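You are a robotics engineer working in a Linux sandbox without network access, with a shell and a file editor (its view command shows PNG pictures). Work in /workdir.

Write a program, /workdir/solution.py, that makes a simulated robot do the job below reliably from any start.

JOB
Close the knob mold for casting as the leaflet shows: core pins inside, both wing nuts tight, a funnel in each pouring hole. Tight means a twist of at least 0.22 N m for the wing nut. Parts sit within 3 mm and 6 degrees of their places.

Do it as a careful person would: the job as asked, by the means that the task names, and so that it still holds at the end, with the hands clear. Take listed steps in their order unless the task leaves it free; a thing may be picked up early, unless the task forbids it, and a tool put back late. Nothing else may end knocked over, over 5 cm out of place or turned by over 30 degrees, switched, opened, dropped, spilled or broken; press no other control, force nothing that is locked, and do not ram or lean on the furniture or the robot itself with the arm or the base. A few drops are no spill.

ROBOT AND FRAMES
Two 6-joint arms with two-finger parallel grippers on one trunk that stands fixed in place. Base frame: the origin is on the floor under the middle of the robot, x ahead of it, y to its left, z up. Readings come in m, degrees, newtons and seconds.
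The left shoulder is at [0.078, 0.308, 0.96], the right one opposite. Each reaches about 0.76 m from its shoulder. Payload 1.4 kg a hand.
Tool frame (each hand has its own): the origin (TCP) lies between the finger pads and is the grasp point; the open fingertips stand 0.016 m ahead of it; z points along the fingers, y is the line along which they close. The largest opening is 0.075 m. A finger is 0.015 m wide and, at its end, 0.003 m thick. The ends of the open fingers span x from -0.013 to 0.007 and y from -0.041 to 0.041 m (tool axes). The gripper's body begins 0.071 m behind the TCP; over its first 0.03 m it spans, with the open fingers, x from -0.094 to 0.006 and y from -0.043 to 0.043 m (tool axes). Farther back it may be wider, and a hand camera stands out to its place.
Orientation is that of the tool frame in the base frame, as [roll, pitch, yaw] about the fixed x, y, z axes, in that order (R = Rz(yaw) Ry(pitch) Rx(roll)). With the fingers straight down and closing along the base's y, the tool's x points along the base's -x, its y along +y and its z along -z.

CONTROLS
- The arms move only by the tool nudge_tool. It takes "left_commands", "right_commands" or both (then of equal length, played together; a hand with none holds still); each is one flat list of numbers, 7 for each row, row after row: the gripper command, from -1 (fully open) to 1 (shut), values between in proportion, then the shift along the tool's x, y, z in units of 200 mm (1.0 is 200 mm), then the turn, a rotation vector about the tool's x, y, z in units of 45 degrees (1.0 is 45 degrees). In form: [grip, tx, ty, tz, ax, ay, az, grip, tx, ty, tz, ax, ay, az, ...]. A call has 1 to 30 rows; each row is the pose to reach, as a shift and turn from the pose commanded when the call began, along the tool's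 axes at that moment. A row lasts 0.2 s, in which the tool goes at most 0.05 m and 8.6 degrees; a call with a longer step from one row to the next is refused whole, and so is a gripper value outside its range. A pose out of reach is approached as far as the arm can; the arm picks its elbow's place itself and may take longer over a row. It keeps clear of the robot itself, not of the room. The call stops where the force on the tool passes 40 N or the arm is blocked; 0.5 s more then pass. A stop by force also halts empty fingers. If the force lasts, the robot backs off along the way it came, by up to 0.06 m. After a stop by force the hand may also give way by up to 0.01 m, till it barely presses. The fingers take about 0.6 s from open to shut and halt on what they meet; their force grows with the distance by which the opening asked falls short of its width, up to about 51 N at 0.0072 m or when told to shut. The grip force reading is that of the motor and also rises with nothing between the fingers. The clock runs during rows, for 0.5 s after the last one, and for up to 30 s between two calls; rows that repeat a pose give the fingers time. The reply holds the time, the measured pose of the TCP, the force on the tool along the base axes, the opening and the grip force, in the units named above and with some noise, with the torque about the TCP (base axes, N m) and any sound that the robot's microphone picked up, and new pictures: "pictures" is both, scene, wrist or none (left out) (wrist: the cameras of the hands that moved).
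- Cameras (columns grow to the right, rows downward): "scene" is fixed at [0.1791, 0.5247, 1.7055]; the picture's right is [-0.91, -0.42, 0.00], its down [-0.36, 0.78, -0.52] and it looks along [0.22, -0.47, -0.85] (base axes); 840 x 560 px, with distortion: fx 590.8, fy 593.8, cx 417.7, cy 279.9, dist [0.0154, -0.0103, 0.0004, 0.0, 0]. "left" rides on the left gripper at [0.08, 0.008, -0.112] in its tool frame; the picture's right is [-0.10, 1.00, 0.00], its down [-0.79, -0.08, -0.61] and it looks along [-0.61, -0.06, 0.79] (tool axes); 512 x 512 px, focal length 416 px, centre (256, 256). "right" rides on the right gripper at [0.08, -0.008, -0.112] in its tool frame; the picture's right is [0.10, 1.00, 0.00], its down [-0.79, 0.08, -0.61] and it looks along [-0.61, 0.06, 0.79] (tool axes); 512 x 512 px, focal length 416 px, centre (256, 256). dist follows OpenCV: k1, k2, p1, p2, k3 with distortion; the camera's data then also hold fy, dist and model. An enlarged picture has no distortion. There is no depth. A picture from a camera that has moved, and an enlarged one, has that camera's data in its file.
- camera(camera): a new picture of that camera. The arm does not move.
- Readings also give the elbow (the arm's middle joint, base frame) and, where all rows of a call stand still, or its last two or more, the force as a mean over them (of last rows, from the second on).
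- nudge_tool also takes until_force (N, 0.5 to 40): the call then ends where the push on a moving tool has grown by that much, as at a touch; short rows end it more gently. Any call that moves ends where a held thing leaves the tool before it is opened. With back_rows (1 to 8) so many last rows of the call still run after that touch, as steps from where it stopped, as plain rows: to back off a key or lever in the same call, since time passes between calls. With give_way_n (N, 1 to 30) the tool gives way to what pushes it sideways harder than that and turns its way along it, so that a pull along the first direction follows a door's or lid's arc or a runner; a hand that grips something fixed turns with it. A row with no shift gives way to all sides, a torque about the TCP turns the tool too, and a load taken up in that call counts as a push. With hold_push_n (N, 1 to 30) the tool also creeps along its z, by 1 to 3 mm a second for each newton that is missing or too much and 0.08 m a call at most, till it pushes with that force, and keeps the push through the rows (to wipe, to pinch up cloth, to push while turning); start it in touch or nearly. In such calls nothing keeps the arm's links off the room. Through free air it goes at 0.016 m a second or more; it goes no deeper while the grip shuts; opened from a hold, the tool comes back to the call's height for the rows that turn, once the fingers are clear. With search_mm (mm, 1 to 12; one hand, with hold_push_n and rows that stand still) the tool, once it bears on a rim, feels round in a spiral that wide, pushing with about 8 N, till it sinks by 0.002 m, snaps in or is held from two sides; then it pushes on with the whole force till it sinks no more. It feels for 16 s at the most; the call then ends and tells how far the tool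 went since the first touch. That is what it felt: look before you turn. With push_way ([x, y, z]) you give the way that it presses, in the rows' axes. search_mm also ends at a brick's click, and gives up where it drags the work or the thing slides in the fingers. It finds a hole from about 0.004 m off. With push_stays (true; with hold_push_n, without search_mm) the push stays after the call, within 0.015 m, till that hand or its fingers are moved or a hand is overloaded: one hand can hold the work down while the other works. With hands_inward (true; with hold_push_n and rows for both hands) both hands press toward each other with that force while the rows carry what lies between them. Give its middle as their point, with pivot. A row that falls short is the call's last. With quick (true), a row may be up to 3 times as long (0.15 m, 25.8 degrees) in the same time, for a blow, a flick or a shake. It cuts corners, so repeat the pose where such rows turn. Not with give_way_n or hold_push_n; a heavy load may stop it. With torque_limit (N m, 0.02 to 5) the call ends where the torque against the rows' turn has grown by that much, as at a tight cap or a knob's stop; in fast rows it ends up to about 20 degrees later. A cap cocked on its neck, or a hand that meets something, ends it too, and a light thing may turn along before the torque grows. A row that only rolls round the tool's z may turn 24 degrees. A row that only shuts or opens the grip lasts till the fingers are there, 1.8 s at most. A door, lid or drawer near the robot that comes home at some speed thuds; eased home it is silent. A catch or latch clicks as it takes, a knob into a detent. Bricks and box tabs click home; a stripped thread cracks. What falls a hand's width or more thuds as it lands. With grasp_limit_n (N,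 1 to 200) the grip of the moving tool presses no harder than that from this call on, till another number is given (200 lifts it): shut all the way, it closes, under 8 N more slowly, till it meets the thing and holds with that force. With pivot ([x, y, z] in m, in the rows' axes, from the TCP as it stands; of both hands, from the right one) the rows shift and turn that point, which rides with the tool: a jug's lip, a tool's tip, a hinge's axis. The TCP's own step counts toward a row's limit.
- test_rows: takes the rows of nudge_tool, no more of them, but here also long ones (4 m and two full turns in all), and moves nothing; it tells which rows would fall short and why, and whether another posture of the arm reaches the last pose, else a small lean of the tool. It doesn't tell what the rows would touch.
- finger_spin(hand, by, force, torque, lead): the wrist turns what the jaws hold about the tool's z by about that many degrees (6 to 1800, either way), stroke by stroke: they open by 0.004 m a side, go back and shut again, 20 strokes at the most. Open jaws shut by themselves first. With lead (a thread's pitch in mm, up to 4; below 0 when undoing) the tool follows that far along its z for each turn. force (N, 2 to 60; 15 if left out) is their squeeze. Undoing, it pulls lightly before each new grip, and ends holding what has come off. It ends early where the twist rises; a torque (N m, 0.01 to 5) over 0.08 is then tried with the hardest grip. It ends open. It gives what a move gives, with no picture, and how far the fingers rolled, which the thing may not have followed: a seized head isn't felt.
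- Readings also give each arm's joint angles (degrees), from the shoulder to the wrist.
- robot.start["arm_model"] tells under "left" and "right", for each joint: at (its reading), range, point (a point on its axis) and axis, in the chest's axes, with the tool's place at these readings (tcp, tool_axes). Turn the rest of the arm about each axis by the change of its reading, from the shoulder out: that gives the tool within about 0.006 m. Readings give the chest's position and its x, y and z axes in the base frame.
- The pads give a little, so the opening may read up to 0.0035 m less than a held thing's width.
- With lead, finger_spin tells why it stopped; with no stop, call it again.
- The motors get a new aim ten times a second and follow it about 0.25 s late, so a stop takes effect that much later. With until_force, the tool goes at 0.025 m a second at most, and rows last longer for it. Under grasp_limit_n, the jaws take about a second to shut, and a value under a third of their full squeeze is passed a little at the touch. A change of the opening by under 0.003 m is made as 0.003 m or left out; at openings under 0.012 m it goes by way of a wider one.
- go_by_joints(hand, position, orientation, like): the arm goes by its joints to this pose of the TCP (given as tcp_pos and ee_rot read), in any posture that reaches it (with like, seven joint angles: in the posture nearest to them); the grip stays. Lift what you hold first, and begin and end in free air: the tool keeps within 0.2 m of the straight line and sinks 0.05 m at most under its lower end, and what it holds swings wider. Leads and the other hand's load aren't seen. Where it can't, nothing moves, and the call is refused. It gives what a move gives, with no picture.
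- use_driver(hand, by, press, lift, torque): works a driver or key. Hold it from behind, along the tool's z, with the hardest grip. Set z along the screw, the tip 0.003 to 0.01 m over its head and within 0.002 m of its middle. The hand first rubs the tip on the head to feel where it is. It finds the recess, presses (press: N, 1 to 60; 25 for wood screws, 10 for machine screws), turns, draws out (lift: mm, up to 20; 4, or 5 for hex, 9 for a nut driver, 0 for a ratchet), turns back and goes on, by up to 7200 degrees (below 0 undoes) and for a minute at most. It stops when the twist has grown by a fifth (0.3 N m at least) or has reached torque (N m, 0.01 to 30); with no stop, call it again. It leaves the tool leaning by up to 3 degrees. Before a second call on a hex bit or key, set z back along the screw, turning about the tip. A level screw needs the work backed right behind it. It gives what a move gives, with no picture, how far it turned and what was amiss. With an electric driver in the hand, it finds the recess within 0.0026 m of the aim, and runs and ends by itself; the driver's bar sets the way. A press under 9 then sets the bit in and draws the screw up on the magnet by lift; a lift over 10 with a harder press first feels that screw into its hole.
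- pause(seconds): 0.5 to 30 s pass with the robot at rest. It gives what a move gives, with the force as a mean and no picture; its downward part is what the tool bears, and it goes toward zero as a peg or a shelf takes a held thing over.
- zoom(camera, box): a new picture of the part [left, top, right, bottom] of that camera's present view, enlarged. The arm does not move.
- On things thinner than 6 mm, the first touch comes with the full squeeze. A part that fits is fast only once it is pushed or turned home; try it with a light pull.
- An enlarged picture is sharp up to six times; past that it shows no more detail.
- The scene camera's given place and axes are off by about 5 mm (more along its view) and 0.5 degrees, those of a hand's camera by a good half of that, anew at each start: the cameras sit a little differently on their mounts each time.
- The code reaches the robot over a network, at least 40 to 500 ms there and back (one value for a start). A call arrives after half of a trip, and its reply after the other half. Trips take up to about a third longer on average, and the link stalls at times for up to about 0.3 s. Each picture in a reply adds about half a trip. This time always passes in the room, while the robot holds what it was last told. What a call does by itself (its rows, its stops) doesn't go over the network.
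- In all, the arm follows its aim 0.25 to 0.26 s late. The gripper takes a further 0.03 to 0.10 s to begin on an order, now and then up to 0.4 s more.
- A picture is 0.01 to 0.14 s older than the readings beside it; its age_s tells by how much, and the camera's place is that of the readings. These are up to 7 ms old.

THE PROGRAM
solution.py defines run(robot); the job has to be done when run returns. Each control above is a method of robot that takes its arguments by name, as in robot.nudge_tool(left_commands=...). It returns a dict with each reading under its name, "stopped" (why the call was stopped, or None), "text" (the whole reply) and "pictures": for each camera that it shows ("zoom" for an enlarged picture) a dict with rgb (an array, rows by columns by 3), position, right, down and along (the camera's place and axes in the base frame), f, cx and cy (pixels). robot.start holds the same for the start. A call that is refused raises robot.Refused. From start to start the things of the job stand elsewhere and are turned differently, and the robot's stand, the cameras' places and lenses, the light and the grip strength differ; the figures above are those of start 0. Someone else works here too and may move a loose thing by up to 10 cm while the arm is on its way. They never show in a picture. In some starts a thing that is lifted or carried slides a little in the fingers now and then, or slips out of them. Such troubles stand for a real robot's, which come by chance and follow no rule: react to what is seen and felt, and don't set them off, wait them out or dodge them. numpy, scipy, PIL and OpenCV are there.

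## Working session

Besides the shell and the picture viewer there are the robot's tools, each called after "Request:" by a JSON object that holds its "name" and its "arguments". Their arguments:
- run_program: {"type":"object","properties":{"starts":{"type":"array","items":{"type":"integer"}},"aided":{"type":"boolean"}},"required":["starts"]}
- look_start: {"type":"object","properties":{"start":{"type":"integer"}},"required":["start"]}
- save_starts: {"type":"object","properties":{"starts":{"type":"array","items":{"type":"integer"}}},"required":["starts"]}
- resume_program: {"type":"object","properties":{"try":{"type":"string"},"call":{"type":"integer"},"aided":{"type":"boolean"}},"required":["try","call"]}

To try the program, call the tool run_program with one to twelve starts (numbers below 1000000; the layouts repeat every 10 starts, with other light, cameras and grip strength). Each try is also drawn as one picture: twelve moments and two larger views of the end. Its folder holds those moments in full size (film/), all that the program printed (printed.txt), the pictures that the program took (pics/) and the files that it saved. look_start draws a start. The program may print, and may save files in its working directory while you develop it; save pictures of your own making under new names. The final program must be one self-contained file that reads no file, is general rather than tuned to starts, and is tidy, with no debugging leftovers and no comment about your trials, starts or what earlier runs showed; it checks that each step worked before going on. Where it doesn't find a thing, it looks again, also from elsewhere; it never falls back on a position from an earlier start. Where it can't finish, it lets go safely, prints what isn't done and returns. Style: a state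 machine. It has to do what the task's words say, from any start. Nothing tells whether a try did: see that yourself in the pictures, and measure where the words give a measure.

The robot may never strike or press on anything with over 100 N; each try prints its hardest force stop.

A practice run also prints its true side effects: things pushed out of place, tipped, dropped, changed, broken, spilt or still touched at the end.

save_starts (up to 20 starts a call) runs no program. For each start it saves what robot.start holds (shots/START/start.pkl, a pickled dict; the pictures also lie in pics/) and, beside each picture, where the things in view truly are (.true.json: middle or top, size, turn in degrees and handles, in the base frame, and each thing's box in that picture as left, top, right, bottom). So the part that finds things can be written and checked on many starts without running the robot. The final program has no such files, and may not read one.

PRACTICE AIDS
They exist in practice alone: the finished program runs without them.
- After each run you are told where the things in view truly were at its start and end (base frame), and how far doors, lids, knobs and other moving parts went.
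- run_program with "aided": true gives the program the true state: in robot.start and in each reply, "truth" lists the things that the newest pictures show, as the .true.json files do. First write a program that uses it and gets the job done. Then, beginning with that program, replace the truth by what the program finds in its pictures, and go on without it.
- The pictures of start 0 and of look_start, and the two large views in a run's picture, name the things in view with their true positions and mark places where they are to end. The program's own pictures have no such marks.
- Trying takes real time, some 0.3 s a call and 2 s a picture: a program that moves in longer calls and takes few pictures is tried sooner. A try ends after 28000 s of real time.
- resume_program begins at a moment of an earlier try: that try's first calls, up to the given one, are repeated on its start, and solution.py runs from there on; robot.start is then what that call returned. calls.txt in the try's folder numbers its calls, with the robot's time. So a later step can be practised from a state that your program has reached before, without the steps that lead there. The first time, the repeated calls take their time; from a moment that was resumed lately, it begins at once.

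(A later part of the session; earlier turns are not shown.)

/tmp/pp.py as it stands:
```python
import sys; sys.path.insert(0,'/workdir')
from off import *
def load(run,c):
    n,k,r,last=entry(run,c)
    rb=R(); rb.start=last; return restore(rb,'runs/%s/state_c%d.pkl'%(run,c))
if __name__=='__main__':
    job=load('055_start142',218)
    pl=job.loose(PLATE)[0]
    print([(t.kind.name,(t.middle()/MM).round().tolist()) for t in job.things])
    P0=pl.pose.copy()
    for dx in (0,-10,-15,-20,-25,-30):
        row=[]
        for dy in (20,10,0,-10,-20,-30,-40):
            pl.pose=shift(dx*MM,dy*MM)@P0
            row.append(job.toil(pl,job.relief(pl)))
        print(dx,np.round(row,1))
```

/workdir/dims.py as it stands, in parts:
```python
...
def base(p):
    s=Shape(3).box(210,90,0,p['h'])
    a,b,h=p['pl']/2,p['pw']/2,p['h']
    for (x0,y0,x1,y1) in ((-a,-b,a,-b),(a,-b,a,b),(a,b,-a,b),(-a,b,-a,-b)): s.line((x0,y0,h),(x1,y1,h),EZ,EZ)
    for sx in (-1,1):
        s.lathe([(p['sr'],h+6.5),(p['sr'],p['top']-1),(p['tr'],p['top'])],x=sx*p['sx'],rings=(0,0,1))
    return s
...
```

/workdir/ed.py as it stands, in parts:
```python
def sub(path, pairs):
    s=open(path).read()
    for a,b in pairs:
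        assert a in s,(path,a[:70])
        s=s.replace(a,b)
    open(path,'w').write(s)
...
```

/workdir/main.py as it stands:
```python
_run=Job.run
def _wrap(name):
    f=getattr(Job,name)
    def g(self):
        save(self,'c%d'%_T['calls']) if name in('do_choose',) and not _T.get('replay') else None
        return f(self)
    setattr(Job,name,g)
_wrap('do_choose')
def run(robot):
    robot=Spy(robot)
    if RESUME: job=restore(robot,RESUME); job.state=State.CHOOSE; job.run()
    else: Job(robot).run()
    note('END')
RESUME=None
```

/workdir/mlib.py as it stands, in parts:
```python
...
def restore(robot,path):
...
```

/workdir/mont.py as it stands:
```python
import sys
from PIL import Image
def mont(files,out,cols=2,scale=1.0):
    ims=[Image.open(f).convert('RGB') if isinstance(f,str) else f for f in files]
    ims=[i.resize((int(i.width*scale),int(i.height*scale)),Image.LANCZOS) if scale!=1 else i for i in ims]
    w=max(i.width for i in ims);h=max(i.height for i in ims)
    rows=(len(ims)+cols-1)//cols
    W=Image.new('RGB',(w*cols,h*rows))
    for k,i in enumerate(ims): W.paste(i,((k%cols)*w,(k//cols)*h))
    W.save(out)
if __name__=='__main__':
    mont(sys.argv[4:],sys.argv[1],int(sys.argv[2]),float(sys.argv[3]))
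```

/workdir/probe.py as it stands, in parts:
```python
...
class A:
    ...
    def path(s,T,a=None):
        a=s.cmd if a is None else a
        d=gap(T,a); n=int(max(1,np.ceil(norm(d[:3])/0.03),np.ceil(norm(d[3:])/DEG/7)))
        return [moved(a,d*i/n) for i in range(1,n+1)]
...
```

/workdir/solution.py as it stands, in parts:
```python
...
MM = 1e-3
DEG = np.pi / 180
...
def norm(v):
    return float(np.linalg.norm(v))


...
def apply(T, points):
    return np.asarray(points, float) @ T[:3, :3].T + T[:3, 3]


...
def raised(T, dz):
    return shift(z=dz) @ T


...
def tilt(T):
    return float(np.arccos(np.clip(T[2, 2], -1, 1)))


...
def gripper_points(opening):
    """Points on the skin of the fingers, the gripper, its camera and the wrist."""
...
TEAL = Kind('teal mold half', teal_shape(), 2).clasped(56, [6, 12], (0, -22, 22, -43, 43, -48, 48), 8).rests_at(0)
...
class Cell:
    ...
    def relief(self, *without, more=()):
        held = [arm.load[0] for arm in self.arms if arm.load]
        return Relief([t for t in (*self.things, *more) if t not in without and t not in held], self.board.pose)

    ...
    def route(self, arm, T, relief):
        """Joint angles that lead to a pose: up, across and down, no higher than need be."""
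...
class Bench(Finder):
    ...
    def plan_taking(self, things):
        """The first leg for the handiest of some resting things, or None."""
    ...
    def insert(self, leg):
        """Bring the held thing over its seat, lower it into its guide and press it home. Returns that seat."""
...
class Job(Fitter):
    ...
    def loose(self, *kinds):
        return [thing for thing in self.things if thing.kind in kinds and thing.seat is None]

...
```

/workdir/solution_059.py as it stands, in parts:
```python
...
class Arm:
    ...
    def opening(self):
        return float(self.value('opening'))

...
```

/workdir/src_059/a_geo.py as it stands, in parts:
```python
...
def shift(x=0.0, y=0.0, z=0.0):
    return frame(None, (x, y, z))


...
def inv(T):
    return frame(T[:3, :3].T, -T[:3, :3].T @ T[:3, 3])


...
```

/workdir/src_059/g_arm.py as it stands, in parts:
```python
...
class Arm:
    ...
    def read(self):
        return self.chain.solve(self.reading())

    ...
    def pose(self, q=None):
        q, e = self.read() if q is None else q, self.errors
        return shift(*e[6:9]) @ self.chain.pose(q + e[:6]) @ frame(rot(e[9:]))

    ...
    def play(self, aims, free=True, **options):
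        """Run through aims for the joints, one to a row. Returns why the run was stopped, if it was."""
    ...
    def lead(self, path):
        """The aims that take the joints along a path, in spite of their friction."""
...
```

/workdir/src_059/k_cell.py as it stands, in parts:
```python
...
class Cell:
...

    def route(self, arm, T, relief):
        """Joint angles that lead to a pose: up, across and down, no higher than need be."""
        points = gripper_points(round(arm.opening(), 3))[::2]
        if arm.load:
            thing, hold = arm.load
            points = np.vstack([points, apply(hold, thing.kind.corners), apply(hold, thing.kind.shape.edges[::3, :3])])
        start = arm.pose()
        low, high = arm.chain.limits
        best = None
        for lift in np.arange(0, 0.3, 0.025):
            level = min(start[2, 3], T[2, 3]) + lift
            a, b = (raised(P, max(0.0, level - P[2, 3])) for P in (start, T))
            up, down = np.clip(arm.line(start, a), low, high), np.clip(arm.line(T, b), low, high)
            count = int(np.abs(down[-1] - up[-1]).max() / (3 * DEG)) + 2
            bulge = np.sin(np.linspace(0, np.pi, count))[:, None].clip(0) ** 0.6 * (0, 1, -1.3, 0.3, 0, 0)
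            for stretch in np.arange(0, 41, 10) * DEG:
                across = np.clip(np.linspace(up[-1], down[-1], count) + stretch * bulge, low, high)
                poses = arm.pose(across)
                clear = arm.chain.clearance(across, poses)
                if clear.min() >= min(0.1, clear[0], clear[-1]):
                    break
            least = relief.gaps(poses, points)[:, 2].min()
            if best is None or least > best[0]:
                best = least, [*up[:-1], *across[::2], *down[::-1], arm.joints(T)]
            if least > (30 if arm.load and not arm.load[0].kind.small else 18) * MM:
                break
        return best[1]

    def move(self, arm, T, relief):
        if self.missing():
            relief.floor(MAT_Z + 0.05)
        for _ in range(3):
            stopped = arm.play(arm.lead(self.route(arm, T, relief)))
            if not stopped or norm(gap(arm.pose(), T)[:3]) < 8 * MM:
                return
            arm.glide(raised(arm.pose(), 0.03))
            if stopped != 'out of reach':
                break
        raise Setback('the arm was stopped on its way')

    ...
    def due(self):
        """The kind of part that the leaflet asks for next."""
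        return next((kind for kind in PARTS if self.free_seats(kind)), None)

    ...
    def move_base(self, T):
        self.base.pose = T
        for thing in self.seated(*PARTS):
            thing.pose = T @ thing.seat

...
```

View /tmp/pins.png

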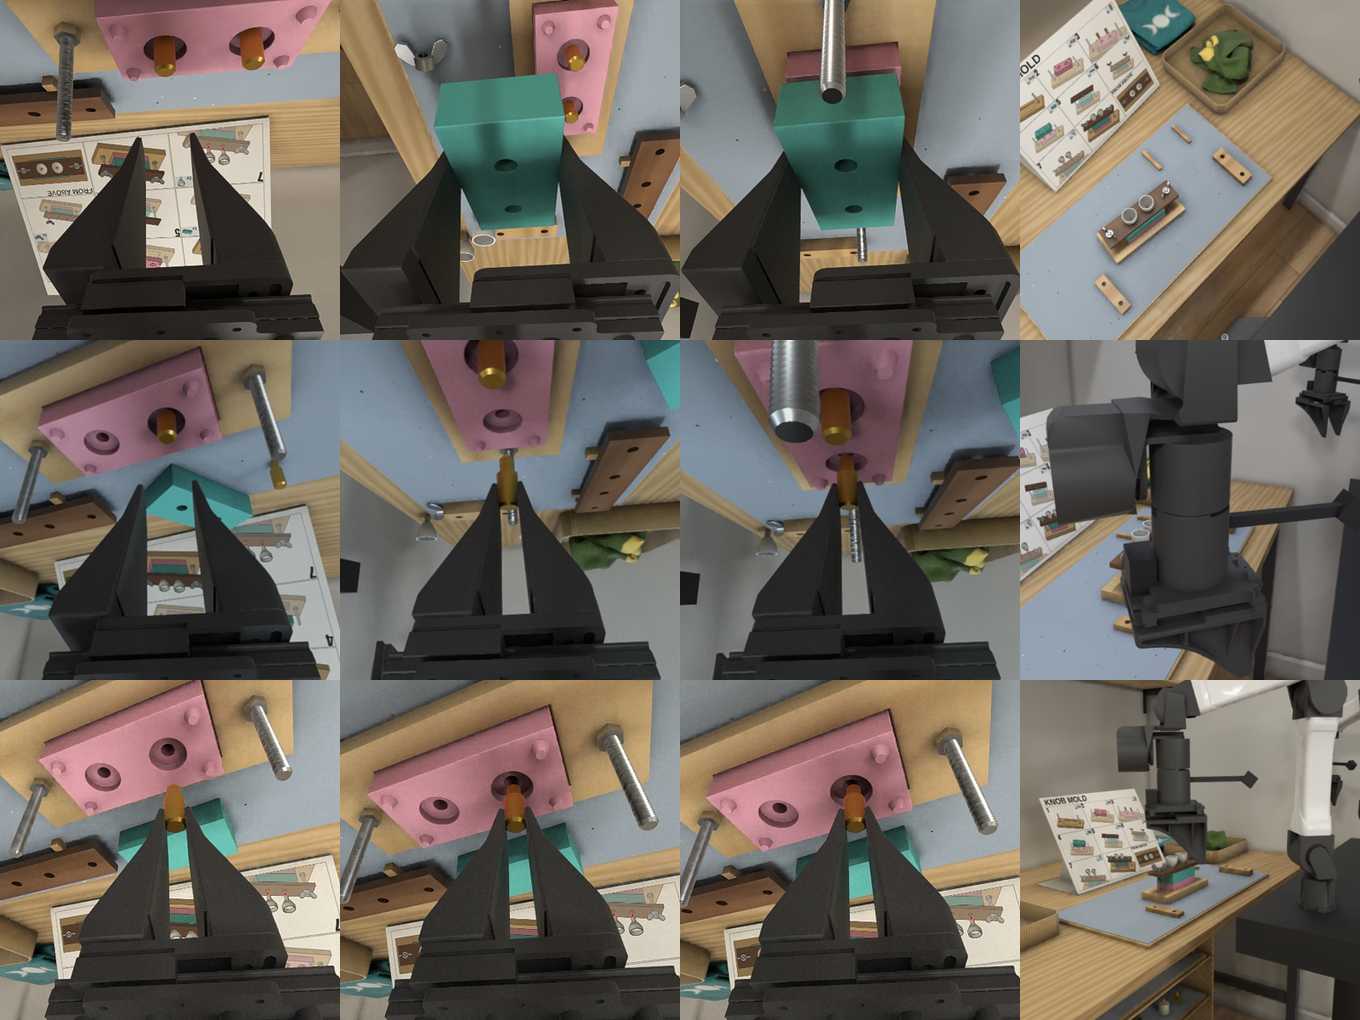

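```bash
cd /workdir && python3 - <<'E'
import glob,os,cv2,numpy as np,json
from mont import mont
from PIL import Image
out=[]
for s,lo in ((171,257),(172,200)):
    ps=sorted([f for f in glob.glob(f'runs/059_start{s}/pics/*.png') if 'scene' not in f and 'zoom' not in f and int(os.path.basename(f).split('_')[0])>lo],key=lambda f:int(os.path.basename(f).split('_')[0]))
    teal=[]
    for f in ps[:60]:
        h=cv2.cvtColor(cv2.imread(f),cv2.COLOR_BGR2HSV).astype(int)[200:330,180:330]
        teal.append(((h[...,0]>75)&(h[...,0]<97)&(h[...,1]>90)).mean())
    k=next(i for i,t in enumerate(teal) if t>0.75)
    sel=ps[k-2:k+2]; print([os.path.basename(f) for f in sel]); out+=sel
mont(out,'/tmp/pins.png',4,0.6)
E
sed -n '/def lead/,/def glide/p' src/g_arm.py | cut -c1-160
cat > /tmp/rt.py <<'E'
import sys; sys.path.insert(0,'/tmp/dv'); sys.path.insert(1,'/workdir'); sys.path.insert(1,'/tmp')
import solution as S
from pp import *
job=load('055_start148',207); arm=job.arms[0]
leg=job.plan_taking(job.loose(TEAL)); T=raised(leg.start@leg.grasp.pose,0.05)
rel=job.relief(); path=job.route(arm,T,rel)
print('start',(arm.pose()[:3,3]/MM).round(),180-tilt(arm.pose())/DEG,'cam',((arm.pose()@arm.mount)[:3,3]/MM).round())
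P=arm.pose(np.array(path)); pts=gripper_points(0.075)
studs=apply(job.base.pose,[(s*82*MM,0,88*MM) for s in(-1,1)]); print((studs/MM).round())
for q,p in zip(path,P):
    w=apply(p,pts); print((p[:3,3]/MM).round(),round(180-tilt(p)/DEG),(np.array(q)/DEG).round(),'low',round(w[:,2].min()/MM),'stud',[round(np.linalg.norm(w-s,axis=1).min()/MM) for s in studs])
E
mkdir -p /tmp/dv && cat src/[a-y]_*.py devkit.py mlib.py main.py > /tmp/dv/solution.py && python3 /tmp/rt.py; cmp solution.py solution_059.py
```

```text
    def lead(self, path):
        """The aims that take the joints along a path, in spite of their friction."""
        motor, aim, aims = self.read(), self.aim, []
        for q in path:
            aim = np.where(np.abs(q - motor) > 0.04 * DEG, q + np.sign(q - motor) * self.friction, aim)
            motor = self.follow(motor, aim)
            aims.append(aim)
        return aims

    def sides(self, T):
        """The way that each joint turns on the way down to a pose; idle ones turn so as to undo each other."""
        q = self.joints(T)
        down, jacobian = q - self.joints(raised(T, 0.02)), self.chain.jacobian(q)
        sides = np.where(down < 0, -1.0, 1.0)
        sides[[0, 4, 5]] = 1, -np.sign(jacobian[:3, 0] @ jacobian[:3, 4]), 1
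        return sides

    def stroke(self, T, sides, height=20 * MM, **options):
        """Swing up and come down to a pose, with each joint coming from its side: this repeats closely."""
        q, over = self.joints(T), self.joints(raised(T, height))
        path = [over - sides * self.SWING] * 2 + [over - sides * self.SWING / 2, over, (over + q) / 2, q]
        rise = self.lead([over, over]) if self.pose()[2, 3] < T[2, 3] + height / 2 else []
        return self.play(rise + [p + sides * self.friction for p in path], **options)

    def bear(self, T, forces):
        """Go to a pose and push down there with some forces in turn."""
        q = self.joints(T)
        return self.play(self.lead([q])[0] - np.outer(forces, self.chain.jacobian(q)[2] / self.STIFFNESS), free=False)

    def line(self, a, b, step=25 * MM):
        """Joint angles along the straight line between two poses, without the first."""
        way = gap(b, a)
        count = int(max(1, np.ceil(norm(way[:3]) / step), np.ceil(norm(way[3:]) / (5 * DEG))))
        return list(self.joints(np.array([moved(a, way * (i + 1) / count) for i in range(count)])))

    def glide(self, T, step=25 * MM, **options):
  note plan teal mold half left 0.000289 True w 0.056 lean put 0.252 part tilt 0.252
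start [375. 215. 858.] 53.054291394140265 cam [265. 288. 861.]
[[381. 103. 838.]
 [380. 267. 838.]]
[375. 215. 858.] 53 [  7.  -5. 155. -19.  71. -12.] low 837 stud [73, 19]
[387. 228. 855.] 49 [  6.  -2. 149. -13.  72. -13.] low 838 stud [83, 21]
[399. 241. 852.] 45 [  4.   2. 144.  -7.  74. -13.] low 835 stud [97, 31]
[409. 255. 850.] 42 [  2.   5. 139.  -1.  76. -13.] low 832 stud [112, 44]
[417. 269. 847.] 38 [  1.   8. 133.   5.  77. -14.] low 830 stud [129, 34]
[424. 284. 845.] 34 [ -1.  12. 128.  10.  79. -14.] low 827 stud [145, 29]
[430. 299. 844.] 30 [ -2.  15. 122.  16.  80. -14.] low 826 stud [159, 30]
[434. 315. 842.] 26 [ -4.  18. 117.  22.  82. -15.] low 825 stud [172, 36]
[436. 330. 841.] 22 [ -6.  22. 112.  28.  83. -15.] low 824 stud [186, 45]
[437. 346. 841.] 18 [ -7.  25. 106.  33.  85. -16.] low 824 stud [199, 56]
[437. 361. 841.] 14 [ -9.  28. 101.  39.  86. -16.] low 824 stud [213, 68]
[435. 377. 842.] 10 [-10.  32.  96.  45.  88. -16.] low 825 stud [227, 80]
[433. 392. 843.] 6 [-12.  35.  90.  51.  89. -17.] low 827 stud [241, 92]
[428. 407. 844.] 2 [-13.  38.  85.  57.  91. -17.] low 829 stud [255, 105]
[426. 414. 845.] 1 [-14.  40.  82.  59.  92. -17.] low 830 stud [262, 111]
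[426. 414. 833.] 1 [-14.  41.  84.  57.  92. -17.] low 818 stud [259, 106]
[426. 414. 820.] 1 [-14.  42.  85.  55.  92. -17.] low 805 stud [256, 102]
Traceback (most recent call last):
  File "<stdin>", line 11, in <module>
StopIteration
```

View /tmp/pins.png

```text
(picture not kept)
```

```bash
cd /workdir && python3 - <<'E'
import glob,os,cv2,numpy as np
from mont import mont
out=[]
for s,lo in ((171,257),(172,200)):
    ps=sorted([f for f in glob.glob(f'runs/059_start{s}/pics/*.png') if 'scene' not in f and 'zoom' not in f and int(os.path.basename(f).split('_')[0])>lo],key=lambda f:int(os.path.basename(f).split('_')[0]))
    teal=[]
    for f in ps[:40]:
        h=cv2.cvtColor(cv2.imread(f),cv2.COLOR_BGR2HSV).astype(int)[170:300,200:310]
        teal.append(((h[...,0]>70)&(h[...,0]<100)&(h[...,1]>70)).mean())
    k=next(i for i,t in enumerate(teal) if t>0.7*max(teal))
    sel=ps[max(k-2,0):max(k-2,0)+4]; print([os.path.basename(f) for f in sel]); out+=sel
mont(out,'/tmp/pins2.png',4,0.6)
E
cat > solution.py <<'E'
import numpy as np
from scipy.spatial.transform import Rotation as Ro
def base(r): return [(t['centre'],t['yaw'],t.get('tilt')) for t in r.get('truth',[]) if isinstance(t,dict) and t['name'] in('clamp base','pink mold half')]
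def go(robot,r,p,R,grip,n):
    p0=np.array(r['left_tcp_pos']); R0=Ro.from_euler('xyz',r['left_ee_rot'],degrees=True)
    d=R0.inv().apply(np.array(p)-p0); w=(R0.inv()*R).as_rotvec(degrees=True)
    rows=[v for i in range(1,n+1) for v in (grip,*(d*i/n/0.2),*(w*i/n/45))]
    return robot.nudge_tool(left_commands=[float(v) for v in rows],pictures='both')
def run(robot):
    r=robot.pause(seconds=3)
    print({k:r[k] for k in r if k.startswith('left_')})
    print('before',base(robot.camera(camera='scene')))
    R0=Ro.from_euler('xyz',r['left_ee_rot'],degrees=True)
    r=go(robot,r,np.array(r['left_tcp_pos'])+(0,0,0.08),R0,0.3,5); print('up',r['stopped'],base(r))
    R=Ro.from_euler('xyz',[180,0,177],degrees=True)
    r=go(robot,r,(0.425,0.41,0.92),R,-1,14); print('across',r['stopped'],base(r))
    r=go(robot,r,(0.425,0.41,0.83),R,-1,6); print('down',r['stopped'],base(r))
    robot.pause(seconds=10); print('later',base(robot.camera(camera='scene')))
E
```

```text
['306_left.png', '328_left.png', '337_left.png', '340_left.png']
['232_left.png', '239_left.png', '254_left.png', '257_left.png']
```

View /tmp/pins2.png

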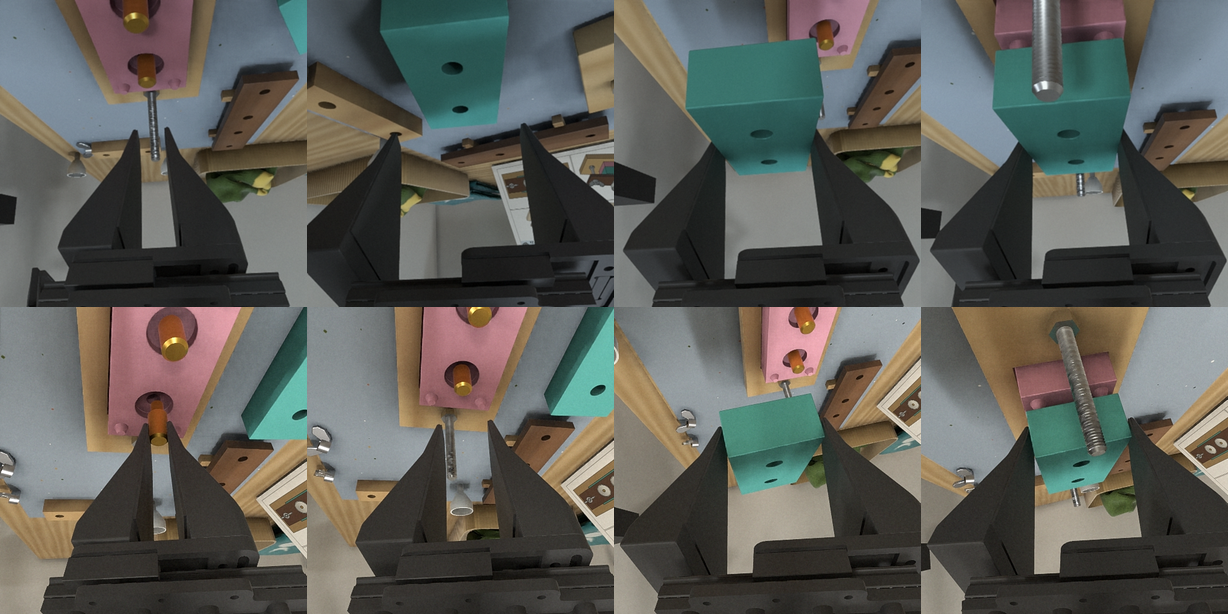

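Request:
{"name": "resume_program", "arguments": {"try": "059_start178", "call": 189, "aided": true}}

```text
start 178: the program ran to its end; ended at 472 s after 7 calls; force stops 0; side effects: none; picture: runs/060_start178/film.png
truly, at the start (base frame, m): pink mold half middle [0.284, 0.476, 0.765], turned -120.0 degrees; teal mold half middle [0.425, 0.409, 0.765], turned 177.0 degrees; clamp plate middle [0.485, -0.005, 0.766], turned -90.0 degrees; core pin middle [0.574, 0.346, 0.746], turned 89.0 degrees; small funnel middle [0.552, 0.012, 0.762], turned 79.0 degrees; core pin middle [0.467, 0.223, 0.766], turned -44.0 degrees; small funnel middle [0.553, -0.075, 0.762], turned -5.0 degrees; wing nut middle [0.336, 0.001, 0.759], turned 61.0 degrees; wing nut middle [0.419, -0.05, 0.759], turned -9.0 degrees; clamp base middle [0.375, 0.185, 0.795], turned -90.0 degrees; mold project board middle [0.385, 0.185, 0.755], turned -90.0 degrees; green t-shirt middle [0.565, -0.324, 0.775], its own corners (two of the hem, then the upper outer ends) [[0.522, -0.324, 0.745], [0.565, -0.34, 0.745], [0.614, -0.404, 0.745], [0.554, -0.218, 0.747]], the middle of its top edge [0.615, -0.299, 0.745], 20% lying open; shirt basket middle [0.57, -0.32, 0.765], turned -90.0 degrees; mold leaflet middle [0.693, 0.238, 0.873], turned -91.0 degrees
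truly, at the end (base frame, m): pink mold half middle [0.376, 0.185, 0.78], turned -90.0 degrees; teal mold half middle [0.425, 0.409, 0.765], turned 177.0 degrees; clamp plate middle [0.485, -0.005, 0.766], turned -90.0 degrees; core pin middle [0.376, 0.209, 0.789], turned 160.0 degrees; small funnel middle [0.552, 0.012, 0.762], turned 79.0 degrees; core pin middle [0.376, 0.161, 0.789], turned -74.0 degrees; small funnel middle [0.553, -0.075, 0.762], turned -5.0 degrees; wing nut middle [0.337, 0.003, 0.759], turned 61.0 degrees; wing nut middle [0.422, -0.051, 0.759], turned -9.0 degrees; clamp base middle [0.375, 0.185, 0.795], turned -90.0 degrees; mold project board middle [0.385, 0.185, 0.755], turned -90.0 degrees; mold leaflet middle [0.693, 0.238, 0.873], turned -91.0 degrees; shirt basket middle [0.57, 0.69, 0.765], turned -90.0 degrees; purple t-shirt middle [0.575, 0.694, 0.775], its own corners (two of the hem, then the upper outer ends) [[0.618, 0.694, 0.745], [0.575, 0.71, 0.745], [0.526, 0.774, 0.745], [0.586, 0.588, 0.747]], the middle of its top edge [0.525, 0.669, 0.745], 20% lying open; green t-shirt middle [0.565, -0.324, 0.775], its own corners (two of the hem, then the upper outer ends) [[0.522, -0.324, 0.745], [0.565, -0.34, 0.745], [0.614, -0.404, 0.745], [0.554, -0.218, 0.747]], the middle of its top edge [0.615, -0.299, 0.745], 20% lying open; shirt basket middle [0.57, -0.32, 0.765], turned -90.0 degrees
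{'left_tcp_pos': [0.3686, 0.2015, 0.8559], 'left_ee_rot': [-179.7, 50.9, -149.7], 'left_ft_force': [-0.1, 0.6, -0.3], 'left_mean force': [0.1, 0.16, -1.55], 'left_wrist_torque': [0.0, -0.06, -0.02], 'left_opening': 0.0264, 'left_finger_force': 0.1, 'left_joint angles': [34.0, 4.1, 0.0, 140.1, 7.4, 134.2, 52.5], 'left_elbow': [0.0919, 0.278, 1.223]}
before [([0.376, 0.185, 0.78], -90.0, 0), ([0.375, 0.185, 0.795], -90.0, 0)]
up None [([0.376, 0.185, 0.78], -90.0, 0), ([0.375, 0.185, 0.795], -90.0, 0)]
across None [([0.376, 0.185, 0.78], -90.0, 0), ([0.375, 0.185, 0.795], -90.0, 0)]
down None [([0.376, 0.185, 0.78], -90.0, 0), ([0.375, 0.185, 0.795], -90.0, 0)]
later [([0.376, 0.185, 0.78], -90.0, 0), ([0.375, 0.185, 0.795], -90.0, 0)]
```

```bash
cd /workdir && cp solution.py diag1.py && cp solution_059.py solution.py
```

```text
(no output)
```

```bash
cd /workdir && cat > main_d.py <<'E'
def _base(r): return [(t['centre'],t['yaw'],t.get('tilt')) for t in r.get('truth',[]) if isinstance(t,dict) and t['name'] in('clamp base',)]
def run(robot):
    raw=robot
    r=raw.pause(seconds=0.5)
    class P:
        Refused=raw.Refused
        start=r
        def __getattr__(s,n): return getattr(raw,n)
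    job=restore(P(),'/workdir/runs/055_start148/state_c207.pkl'); arm=job.arms[0]
    arm.aim=arm.read()
    job.move_base(shift(-0.003,0)@job.base.pose)
    leg=job.plan_taking(job.loose(TEAL)); T=raised(leg.start@leg.grasp.pose,0.05)
    arm.grip=-1.0
    path=job.route(arm,T,job.relief())
    studs=apply(job.base.pose,[(s*82*MM,0,88*MM) for s in(-1,1)]); pts=gripper_points(0.075)
    for p in arm.pose(np.array(path))[:12]:
        w=apply(p,pts); print((p[:3,3]/MM).round(),round(180-tilt(p)/DEG),'low',round(w[:,2].min()/MM),'stud',[round(np.linalg.norm(w-s,axis=1).min()/MM) for s in studs])
    print('rows',len(path),arm.play(arm.lead(path)))
    print('after',_base(raw.camera(camera='scene')))
E
cat src/[a-y]_*.py devkit.py mlib.py main_d.py > solution.py; sed -n '/def play/,/def follow/p' src/g_arm.py | head -50 | cut -c1-150
```

```text
    def play(self, aims, free=True, **options):
        """Run through aims for the joints, one to a row. Returns why the run was stopped, if it was."""
        rows, last = [], self.aim
        pace = 3 if options.get('quick') else 1
        for q in aims:
            way = gap(self.chain.pose(q), self.chain.pose(last)) / pace
            angle = max(norm(way[3:]), np.abs(q - last).max() / pace)
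            count = int(max(1, np.ceil(norm(way[:3]) / 0.045), np.ceil(angle / (8 * DEG))))
            rows += [last + (q - last) * (i + 1) / count for i in range(count)]
            last = q
        motor, side = self.read(), np.zeros(6)
        for first in range(0, len(rows), 30):
            back = inv(self.chain.pose(self.aim))
            stopped = self.send([back @ self.chain.pose(q) for q in rows[first:first + 30]], **options)
            if stopped or 'out of reach' in self.reply['text']:
                self.lost_track()
                return stopped or 'out of reach'
            for self.aim in rows[first:first + 30]:
                before, motor = motor, self.follow(motor, self.aim)
                side = np.where(motor != before, np.sign(motor - before), side)
        if free:
            self.adapt(side, np.abs(side) * (motor - self.read()))
        return None

    def adapt(self, side, miss):
        """Correct aim and friction by how far the motors, having come from these sides, stand from where they should."""
        steady = self.aim_gain < 0.3
        if (steady & (np.abs(miss) > 2 * DEG)).any():       # that is believed only if it comes again
            self.aim_gain[:] = 0.6
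            return
        self.aim = self.aim - self.aim_gain * miss
        change = 0.12 * side * np.clip(miss, -0.5 * DEG, 0.5 * DEG) * steady
        self.friction = np.clip(self.friction + change, 0.6 * self.FRICTION, 1.35 * self.FRICTION)
        self.aim_gain = np.where(side != 0, np.maximum(0.55 * self.aim_gain, 0.2), self.aim_gain)

    def lost_track(self):
        self.aim = self.read()
        self.aim_gain = np.full(6, 0.9)

    def lead(self, path):
        """The aims that take the joints along a path, in spite of their friction."""
        motor, aim, aims = self.read(), self.aim, []
        for q in path:
            aim = np.where(np.abs(q - motor) > 0.04 * DEG, q + np.sign(q - motor) * self.friction, aim)
            motor = self.follow(motor, aim)
            aims.append(aim)
        return aims

    def sides(self, T):
        """The way that each joint turns on the way down to a pose; idle ones turn so as to undo each other."""
```

Request:
{"name": "resume_program", "arguments": {"try": "059_start178", "call": 189, "aided": true}}

```text
start 178: the program ran to its end; ended at 461 s after 3 calls; force stops 0; side effects: none; picture: runs/061_start178/film.png
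truly, at the start (base frame, m): pink mold half middle [0.284, 0.476, 0.765], turned -120.0 degrees; teal mold half middle [0.425, 0.409, 0.765], turned 177.0 degrees; clamp plate middle [0.485, -0.005, 0.766], turned -90.0 degrees; core pin middle [0.574, 0.346, 0.746], turned 89.0 degrees; small funnel middle [0.552, 0.012, 0.762], turned 79.0 degrees; core pin middle [0.467, 0.223, 0.766], turned -44.0 degrees; small funnel middle [0.553, -0.075, 0.762], turned -5.0 degrees; wing nut middle [0.336, 0.001, 0.759], turned 61.0 degrees; wing nut middle [0.419, -0.05, 0.759], turned -9.0 degrees; clamp base middle [0.375, 0.185, 0.795], turned -90.0 degrees; mold project board middle [0.385, 0.185, 0.755], turned -90.0 degrees; green t-shirt middle [0.565, -0.324, 0.775], its own corners (two of the hem, then the upper outer ends) [[0.522, -0.324, 0.745], [0.565, -0.34, 0.745], [0.614, -0.404, 0.745], [0.554, -0.218, 0.747]], the middle of its top edge [0.615, -0.299, 0.745], 20% lying open; shirt basket middle [0.57, -0.32, 0.765], turned -90.0 degrees; mold leaflet middle [0.693, 0.238, 0.873], turned -91.0 degrees
truly, at the end (base frame, m): pink mold half middle [0.374, 0.185, 0.78], turned -91.0 degrees; teal mold half middle [0.425, 0.409, 0.765], turned 177.0 degrees; clamp plate middle [0.485, -0.005, 0.766], turned -90.0 degrees; core pin middle [0.375, 0.21, 0.789], turned 159.0 degrees; small funnel middle [0.552, 0.012, 0.762], turned 79.0 degrees; core pin middle [0.374, 0.161, 0.789], turned -75.0 degrees; small funnel middle [0.553, -0.075, 0.762], turned -5.0 degrees; wing nut middle [0.337, 0.003, 0.759], turned 61.0 degrees; wing nut middle [0.422, -0.051, 0.759], turned -9.0 degrees; clamp base middle [0.373, 0.186, 0.795], turned -91.0 degrees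; mold project board middle [0.385, 0.185, 0.755], turned -90.0 degrees; mold leaflet middle [0.693, 0.238, 0.873], turned -91.0 degrees; shirt basket middle [0.57, 0.69, 0.765], turned -90.0 degrees; purple t-shirt middle [0.575, 0.694, 0.775], its own corners (two of the hem, then the upper outer ends) [[0.618, 0.694, 0.745], [0.575, 0.71, 0.745], [0.526, 0.774, 0.745], [0.586, 0.588, 0.747]], the middle of its top edge [0.525, 0.669, 0.745], 20% lying open; green t-shirt middle [0.565, -0.324, 0.775], its own corners (two of the hem, then the upper outer ends) [[0.522, -0.324, 0.745], [0.565, -0.34, 0.745], [0.614, -0.404, 0.745], [0.554, -0.218, 0.747]], the middle of its top edge [0.615, -0.299, 0.745], 20% lying open; shirt basket middle [0.57, -0.32, 0.765], turned -90.0 degrees
[371. 202. 855.] 51 low 840 stud [52, 28]
[380. 214. 851.] 47 low 834 stud [54, 14]
[389. 228. 847.] 43 low 827 stud [60, 2]
[398. 242. 844.] 39 low 820 stud [69, 12]
[405. 258. 841.] 35 low 816 stud [82, 26]
[412. 275. 838.] 30 low 812 stud [99, 43]
[417. 293. 835.] 26 low 809 stud [118, 39]
[422. 312. 833.] 22 low 807 stud [138, 38]
[425. 332. 830.] 18 low 805 stud [160, 42]
[427. 352. 828.] 13 low 805 stud [183, 50]
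[428. 372. 826.] 9 low 805 stud [207, 65]
[428. 393. 823.] 5 low 805 stud [231, 83]
rows 15 None
after [([0.373, 0.186, 0.795], -91.0, 0)]
```

```bash
cd /workdir && cp solution_059.py solution.py
```

```text
(no output)
```

```bash
cd /workdir && python3 - <<'E'
from ed import *
sub('src/k_cell.py',[
('''        points = gripper_points(round(arm.opening(), 3))[::2]
        if arm.load:
''','''        widest = max(arm.opening(), 0.075 * (1 - arm.grip) / 2)       # the fingers may open on the way
        points = np.vstack([gripper_points(round(opening, 3)) for opening in (arm.opening(), widest)])
        if arm.load:
''')])
E
cat src/[a-y]_*.py devkit.py mlib.py main_d.py > solution.py; python3 -c "import solution"
cat src/[a-y]_*.py devkit.py mlib.py main.py > /tmp/dv/solution.py
cat > /tmp/rt2.py <<'E'
import sys,glob,re,time,inspect,textwrap,random; sys.path.insert(0,'/tmp/dv'); sys.path.insert(1,'/workdir'); sys.path.insert(1,'/tmp')
import solution as S
from pp import *
S.note=lambda *a,**k:None
old=open('/workdir/src_059/k_cell.py').read(); old=textwrap.dedent(old[old.index('    def route'):old.index('    def move(')]); g=dict(S.__dict__); exec(old,g)
t0=time.time(); st=[f for f in glob.glob('runs/055_*/state_c*.pkl') if int(re.findall(r'c(\d+)\.pkl',f)[0])<420]; random.seed(int(sys.argv[1])); random.shuffle(st); out=[]
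for f in st:
    if time.time()-t0>45: break
    job=load(f.split('/')[1],int(re.findall(r'c(\d+)\.pkl',f)[0]))
    if not job.due() or not job.loose(job.due()): continue
    leg=job.plan_taking(job.loose(job.due()))
    if not leg: continue
    arm=leg.arm; arm.grip=1-2*leg.grasp.opening/0.075; T=raised(leg.start@leg.grasp.pose,0.05); rel=job.relief()
    a,b=np.array(g['route'](job,arm,T,rel)),np.array(job.route(arm,T,rel))
    out.append((round((arm.pose(b)[:,2,3].max()-arm.pose(a)[:,2,3].max())/MM),len(b)-len(a),bool(np.isfinite(b).all())))
print(len(out),'changed:',[o for o in out if o!=(0,0,True)])
E
(python3 /tmp/rt2.py 1 & python3 /tmp/rt2.py 2; wait)
```

```text
5 changed: []
7 changed: []
```

Request:
{"name": "resume_program", "arguments": {"try": "059_start178", "call": 189, "aided": true}}

```text
start 178: the program ran to its end; ended at 457 s after 3 calls; force stops 0; side effects: none; picture: runs/062_start178/film.png
truly, at the start (base frame, m): pink mold half middle [0.284, 0.476, 0.765], turned -120.0 degrees; teal mold half middle [0.425, 0.409, 0.765], turned 177.0 degrees; clamp plate middle [0.485, -0.005, 0.766], turned -90.0 degrees; core pin middle [0.574, 0.346, 0.746], turned 89.0 degrees; small funnel middle [0.552, 0.012, 0.762], turned 79.0 degrees; core pin middle [0.467, 0.223, 0.766], turned -44.0 degrees; small funnel middle [0.553, -0.075, 0.762], turned -5.0 degrees; wing nut middle [0.336, 0.001, 0.759], turned 61.0 degrees; wing nut middle [0.419, -0.05, 0.759], turned -9.0 degrees; clamp base middle [0.375, 0.185, 0.795], turned -90.0 degrees; mold project board middle [0.385, 0.185, 0.755], turned -90.0 degrees; green t-shirt middle [0.565, -0.324, 0.775], its own corners (two of the hem, then the upper outer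 ends) [[0.522, -0.324, 0.745], [0.565, -0.34, 0.745], [0.614, -0.404, 0.745], [0.554, -0.218, 0.747]], the middle of its top edge [0.615, -0.299, 0.745], 20% lying open; shirt basket middle [0.57, -0.32, 0.765], turned -90.0 degrees; mold leaflet middle [0.693, 0.238, 0.873], turned -91.0 degrees
truly, at the end (base frame, m): pink mold half middle [0.376, 0.185, 0.78], turned -90.0 degrees; teal mold half middle [0.425, 0.409, 0.765], turned 177.0 degrees; clamp plate middle [0.485, -0.005, 0.766], turned -90.0 degrees; core pin middle [0.376, 0.209, 0.789], turned 160.0 degrees; small funnel middle [0.552, 0.012, 0.762], turned 79.0 degrees; core pin middle [0.376, 0.161, 0.789], turned -74.0 degrees; small funnel middle [0.553, -0.075, 0.762], turned -5.0 degrees; wing nut middle [0.337, 0.003, 0.759], turned 61.0 degrees; wing nut middle [0.422, -0.051, 0.759], turned -9.0 degrees; clamp base middle [0.375, 0.185, 0.795], turned -90.0 degrees; mold project board middle [0.385, 0.185, 0.755], turned -90.0 degrees; mold leaflet middle [0.693, 0.238, 0.873], turned -91.0 degrees; shirt basket middle [0.57, 0.69, 0.765], turned -90.0 degrees; purple t-shirt middle [0.575, 0.694, 0.775], its own corners (two of the hem, then the upper outer ends) [[0.618, 0.694, 0.745], [0.575, 0.71, 0.745], [0.526, 0.774, 0.745], [0.586, 0.588, 0.747]], the middle of its top edge [0.525, 0.669, 0.745], 20% lying open; green t-shirt middle [0.565, -0.324, 0.775], its own corners (two of the hem, then the upper outer ends) [[0.522, -0.324, 0.745], [0.565, -0.34, 0.745], [0.614, -0.404, 0.745], [0.554, -0.218, 0.747]], the middle of its top edge [0.615, -0.299, 0.745], 20% lying open; shirt basket middle [0.57, -0.32, 0.765], turned -90.0 degrees
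[371. 202. 875.] 51 low 860 stud [66, 39]
[371. 202. 895.] 51 low 880 stud [80, 53]
[381. 214. 895.] 47 low 877 stud [86, 47]
[390. 227. 894.] 43 low 873 stud [93, 46]
[398. 242. 894.] 39 low 870 stud [103, 50]
[406. 258. 894.] 35 low 869 stud [116, 60]
[412. 275. 894.] 30 low 868 stud [130, 59]
[418. 293. 894.] 26 low 868 stud [147, 57]
[422. 312. 895.] 22 low 869 stud [166, 60]
[426. 332. 895.] 18 low 870 stud [187, 66]
[428. 352. 895.] 13 low 872 stud [209, 77]
[428. 372. 896.] 9 low 875 stud [232, 90]
rows 19 None
after [([0.375, 0.185, 0.795], -90.0, 0)]
```

```bash
cd /workdir && python3 final.py && python3 -c "import solution" && diff solution_059.py solution.py
```

```text
2640 lines
1371c1371,1372
<         points = gripper_points(round(arm.opening(), 3))[::2]
---
>         widest = max(arm.opening(), 0.075 * (1 - arm.grip) / 2)       # the fingers may open on the way
>         points = np.vstack([gripper_points(round(opening, 3)) for opening in (arm.opening(), widest)])
```

Request:
{"name": "run_program", "arguments": {"starts": [186,187,188,189], "aided": false}}

```text
start 186: the program ran to its end; ended at 1908 s after 801 calls; force stops 0; side effects: none; picture: runs/063_start186/film.png
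truly, at the start (base frame, m): pink mold half middle [0.458, 0.388, 0.765], turned 126.0 degrees; teal mold half middle [0.573, 0.245, 0.765], turned 73.0 degrees; clamp plate middle [0.535, -0.005, 0.766], turned -90.0 degrees; core pin middle [0.53, 0.483, 0.766], turned 121.0 degrees; small funnel middle [0.444, -0.063, 0.773], turned 97.0 degrees; core pin middle [0.454, 0.501, 0.766], turned 146.0 degrees; small funnel middle [0.41, -0.135, 0.773], turned -103.0 degrees; wing nut middle [0.329, 0.154, 0.759], turned -79.0 degrees; wing nut middle [0.267, 0.209, 0.75], turned 25.0 degrees; clamp base middle [0.425, 0.185, 0.795], turned -90.0 degrees; mold project board middle [0.435, 0.185, 0.755], turned -90.0 degrees; green t-shirt middle [0.615, -0.324, 0.775], its own corners (two of the hem, then the upper outer ends) [[0.572, -0.324, 0.745], [0.615, -0.34, 0.745], [0.664, -0.404, 0.745], [0.604, -0.218, 0.747]], the middle of its top edge [0.665, -0.299, 0.745], 20% lying open; shirt basket middle [0.62, -0.32, 0.765], turned -90.0 degrees
truly, at the end (base frame, m): pink mold half middle [0.424, 0.186, 0.78], turned 89.0 degrees; teal mold half middle [0.424, 0.185, 0.804], turned 89.0 degrees; clamp plate middle [0.424, 0.184, 0.823], turned -91.0 degrees; core pin middle [0.424, 0.162, 0.789], turned 123.0 degrees; small funnel middle [0.424, 0.161, 0.833], turned 156.0 degrees; core pin middle [0.425, 0.21, 0.789], turned 103.0 degrees; small funnel middle [0.425, 0.208, 0.833], turned -119.0 degrees; wing nut middle [0.423, 0.103, 0.839], turned -85.0 degrees; wing nut middle [0.425, 0.267, 0.839], turned -105.0 degrees; clamp base middle [0.424, 0.185, 0.795], turned -91.0 degrees; green t-shirt middle [0.615, -0.324, 0.775], its own corners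 (two of the hem, then the upper outer ends) [[0.572, -0.324, 0.745], [0.615, -0.34, 0.745], [0.664, -0.404, 0.745], [0.604, -0.218, 0.747]], the middle of its top edge [0.665, -0.299, 0.745], 20% lying open; mold project board middle [0.435, 0.185, 0.755], turned -90.0 degrees; shirt basket middle [0.62, -0.32, 0.765], turned -90.0 degrees
The mold is closed: core pins inside, both wing nuts tight, a funnel in each pouring hole.

start 187: the program ran to its end; ended at 1994 s after 821 calls; force stops 1, the hardest at 40 N; side effects: none; picture: runs/063_start187/film.png
truly, at the start (base frame, m): pink mold half middle [0.245, 0.315, 0.765], turned 51.0 degrees; teal mold half middle [0.507, 0.372, 0.765], turned -13.0 degrees; clamp plate middle [0.485, -0.105, 0.766], turned -90.0 degrees; core pin middle [0.417, 0.311, 0.766], turned -25.0 degrees; small funnel middle [0.387, -0.221, 0.773], turned -106.0 degrees; core pin middle [0.242, 0.13, 0.766], turned -57.0 degrees; small funnel middle [0.216, 0.028, 0.762], turned 160.0 degrees; wing nut middle [0.304, -0.131, 0.759], turned -162.0 degrees; wing nut middle [0.271, 0.084, 0.759], turned -11.0 degrees; clamp base middle [0.375, 0.085, 0.795], turned -90.0 degrees; mold project board middle [0.385, 0.085, 0.755], turned -90.0 degrees; mold leaflet middle [0.691, -0.016, 0.873], turned -82.0 degrees
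truly, at the end (base frame, m): pink mold half middle [0.382, 0.087, 0.78], turned -96.0 degrees; teal mold half middle [0.381, 0.088, 0.804], turned -96.0 degrees; clamp plate middle [0.382, 0.088, 0.823], turned -96.0 degrees; core pin middle [0.379, 0.063, 0.789], turned -175.0 degrees; small funnel middle [0.384, 0.112, 0.833], turned -141.0 degrees; core pin middle [0.384, 0.111, 0.789], turned 111.0 degrees; small funnel middle [0.378, 0.064, 0.833], turned 82.0 degrees; wing nut middle [0.39, 0.168, 0.839], turned -125.0 degrees; wing nut middle [0.373, 0.005, 0.839], turned -94.0 degrees; green t-shirt middle [0.565, -0.424, 0.775], its own corners (two of the hem, then the upper outer ends) [[0.522, -0.424, 0.745], [0.565, -0.44, 0.745], [0.614, -0.504, 0.745], [0.554, -0.318, 0.747]], the middle of its top edge [0.615, -0.399, 0.745], 20% lying open; shirt basket middle [0.57, -0.42, 0.765], turned -90.0 degrees; purple t-shirt middle [0.575, 0.594, 0.775], its own corners (two of the hem, then the upper outer ends) [[0.618, 0.594, 0.745], [0.575, 0.61, 0.745], [0.526, 0.674, 0.745], [0.586, 0.488, 0.747]], the middle of its top edge [0.525, 0.569, 0.745], 20% lying open; shirt basket middle [0.57, 0.59, 0.765], turned -90.0 degrees; clamp base middle [0.381, 0.087, 0.795], turned -96.0 degrees; mold project board middle [0.385, 0.085, 0.755], turned -90.0 degrees
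The mold is closed: core pins inside, both wing nuts tight, a funnel in each pouring hole.

start 188: the program ran to its end; ended at 1579 s after 721 calls; force stops 0; side effects: none; picture: runs/063_start188/film.png
truly, at the start (base frame, m): pink mold half middle [0.284, 0.476, 0.765], turned -120.0 degrees; teal mold half middle [0.425, 0.409, 0.765], turned 177.0 degrees; clamp plate middle [0.485, -0.005, 0.766], turned -90.0 degrees; core pin middle [0.574, 0.347, 0.746], turned 89.0 degrees; small funnel middle [0.552, 0.012, 0.762], turned 79.0 degrees; core pin middle [0.467, 0.223, 0.766], turned -44.0 degrees; small funnel middle [0.553, -0.075, 0.762], turned -5.0 degrees; wing nut middle [0.336, 0.002, 0.759], turned 61.0 degrees; wing nut middle [0.419, -0.05, 0.759], turned -9.0 degrees; clamp base middle [0.375, 0.185, 0.795], turned -90.0 degrees; mold project board middle [0.385, 0.185, 0.755], turned -90.0 degrees; green t-shirt middle [0.565, -0.324, 0.775], its own corners (two of the hem, then the upper outer ends) [[0.522, -0.324, 0.745], [0.565, -0.34, 0.745], [0.614, -0.404, 0.745], [0.554, -0.218, 0.747]], the middle of its top edge [0.616, -0.299, 0.745], 20% lying open; mold leaflet middle [0.693, 0.238, 0.873], turned -91.0 degrees; shirt basket middle [0.57, -0.32, 0.765], turned -90.0 degrees
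truly, at the end (base frame, m): pink mold half middle [0.375, 0.186, 0.78], turned -90.0 degrees; teal mold half middle [0.376, 0.187, 0.804], turned 90.0 degrees; clamp plate middle [0.376, 0.186, 0.823], turned -90.0 degrees; core pin middle [0.375, 0.21, 0.789], turned 109.0 degrees; small funnel middle [0.376, 0.162, 0.833], turned 139.0 degrees; core pin middle [0.375, 0.162, 0.789], turned 46.0 degrees; small funnel middle [0.376, 0.211, 0.833], turned 72.0 degrees; wing nut middle [0.375, 0.268, 0.839], turned 70.0 degrees; wing nut middle [0.375, 0.104, 0.839], turned -105.0 degrees; green t-shirt middle [0.565, -0.324, 0.775], its own corners (two of the hem, then the upper outer ends) [[0.522, -0.324, 0.745], [0.565, -0.34, 0.745], [0.614, -0.404, 0.745], [0.554, -0.218, 0.747]], the middle of its top edge [0.616, -0.299, 0.745], 20% lying open; clamp base middle [0.375, 0.186, 0.795], turned -90.0 degrees; shirt basket middle [0.57, -0.32, 0.765], turned -90.0 degrees; mold project board middle [0.385, 0.185, 0.755], turned -90.0 degrees
The mold is closed: core pins inside, both wing nuts tight, a funnel in each pouring hole.

start 189: the program ran to its end; ended at 2179 s after 1008 calls; force stops 0; side effects: none; picture: runs/063_start189/film.png
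truly, at the start (base frame, m): pink mold half middle [0.416, 0.362, 0.765], turned -178.0 degrees; teal mold half middle [0.568, 0.155, 0.765], turned 90.0 degrees; clamp plate middle [0.535, -0.155, 0.766], turned -90.0 degrees; core pin middle [0.504, -0.031, 0.766], turned 89.0 degrees; small funnel middle [0.385, -0.13, 0.773], turned -165.0 degrees; core pin middle [0.507, 0.148, 0.766], turned -50.0 degrees; small funnel middle [0.249, -0.256, 0.752], turned 93.0 degrees; wing nut middle [0.437, -0.122, 0.759], turned -98.0 degrees; wing nut middle [0.341, 0.007, 0.759], turned 31.0 degrees; clamp base middle [0.425, 0.035, 0.795], turned -90.0 degrees; mold project board middle [0.435, 0.035, 0.755], turned -90.0 degrees; mold leaflet middle [0.721, 0.12, 0.873], turned -92.0 degrees
truly, at the end (base frame, m): pink mold half middle [0.425, 0.037, 0.78], turned 90.0 degrees; teal mold half middle [0.425, 0.037, 0.804], turned -90.0 degrees; clamp plate middle [0.425, 0.037, 0.823], turned -90.0 degrees; core pin middle [0.425, 0.013, 0.789], turned -6.0 degrees; small funnel middle [0.425, 0.013, 0.833], turned 134.0 degrees; core pin middle [0.425, 0.061, 0.789], turned -112.0 degrees; small funnel middle [0.425, 0.061, 0.833], turned -150.0 degrees; wing nut middle [0.424, -0.046, 0.839], turned 14.0 degrees; wing nut middle [0.425, 0.118, 0.839], turned -132.0 degrees; green t-shirt middle [0.615, -0.474, 0.775], its own corners (two of the hem, then the upper outer ends) [[0.572, -0.474, 0.745], [0.615, -0.49, 0.745], [0.664, -0.554, 0.745], [0.604, -0.368, 0.747]], the middle of its top edge [0.665, -0.449, 0.745], 20% lying open; purple t-shirt middle [0.625, 0.544, 0.775], its own corners (two of the hem, then the upper outer ends) [[0.668, 0.544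, 0.745], [0.625, 0.56, 0.745], [0.576, 0.624, 0.745], [0.636, 0.438, 0.747]], the middle of its top edge [0.575, 0.519, 0.745], 20% lying open; shirt basket middle [0.62, 0.54, 0.765], turned -90.0 degrees; shirt basket middle [0.62, -0.47, 0.765], turned -90.0 degrees
The mold is closed: core pins inside, both wing nuts tight, a funnel in each pouring hole.
```

```bash
cd /workdir; cmp solution.py runs/063_start189/solution.py && echo same; python3 -c "
from PIL import Image
from mont import mont
mont([Image.open(f'runs/063_start{s}/film.png').convert('RGB').crop((20,600,620,1000)) for s in (186,187,188,189)],'/tmp/end.png',2,1.0)"
```

```text
same
```

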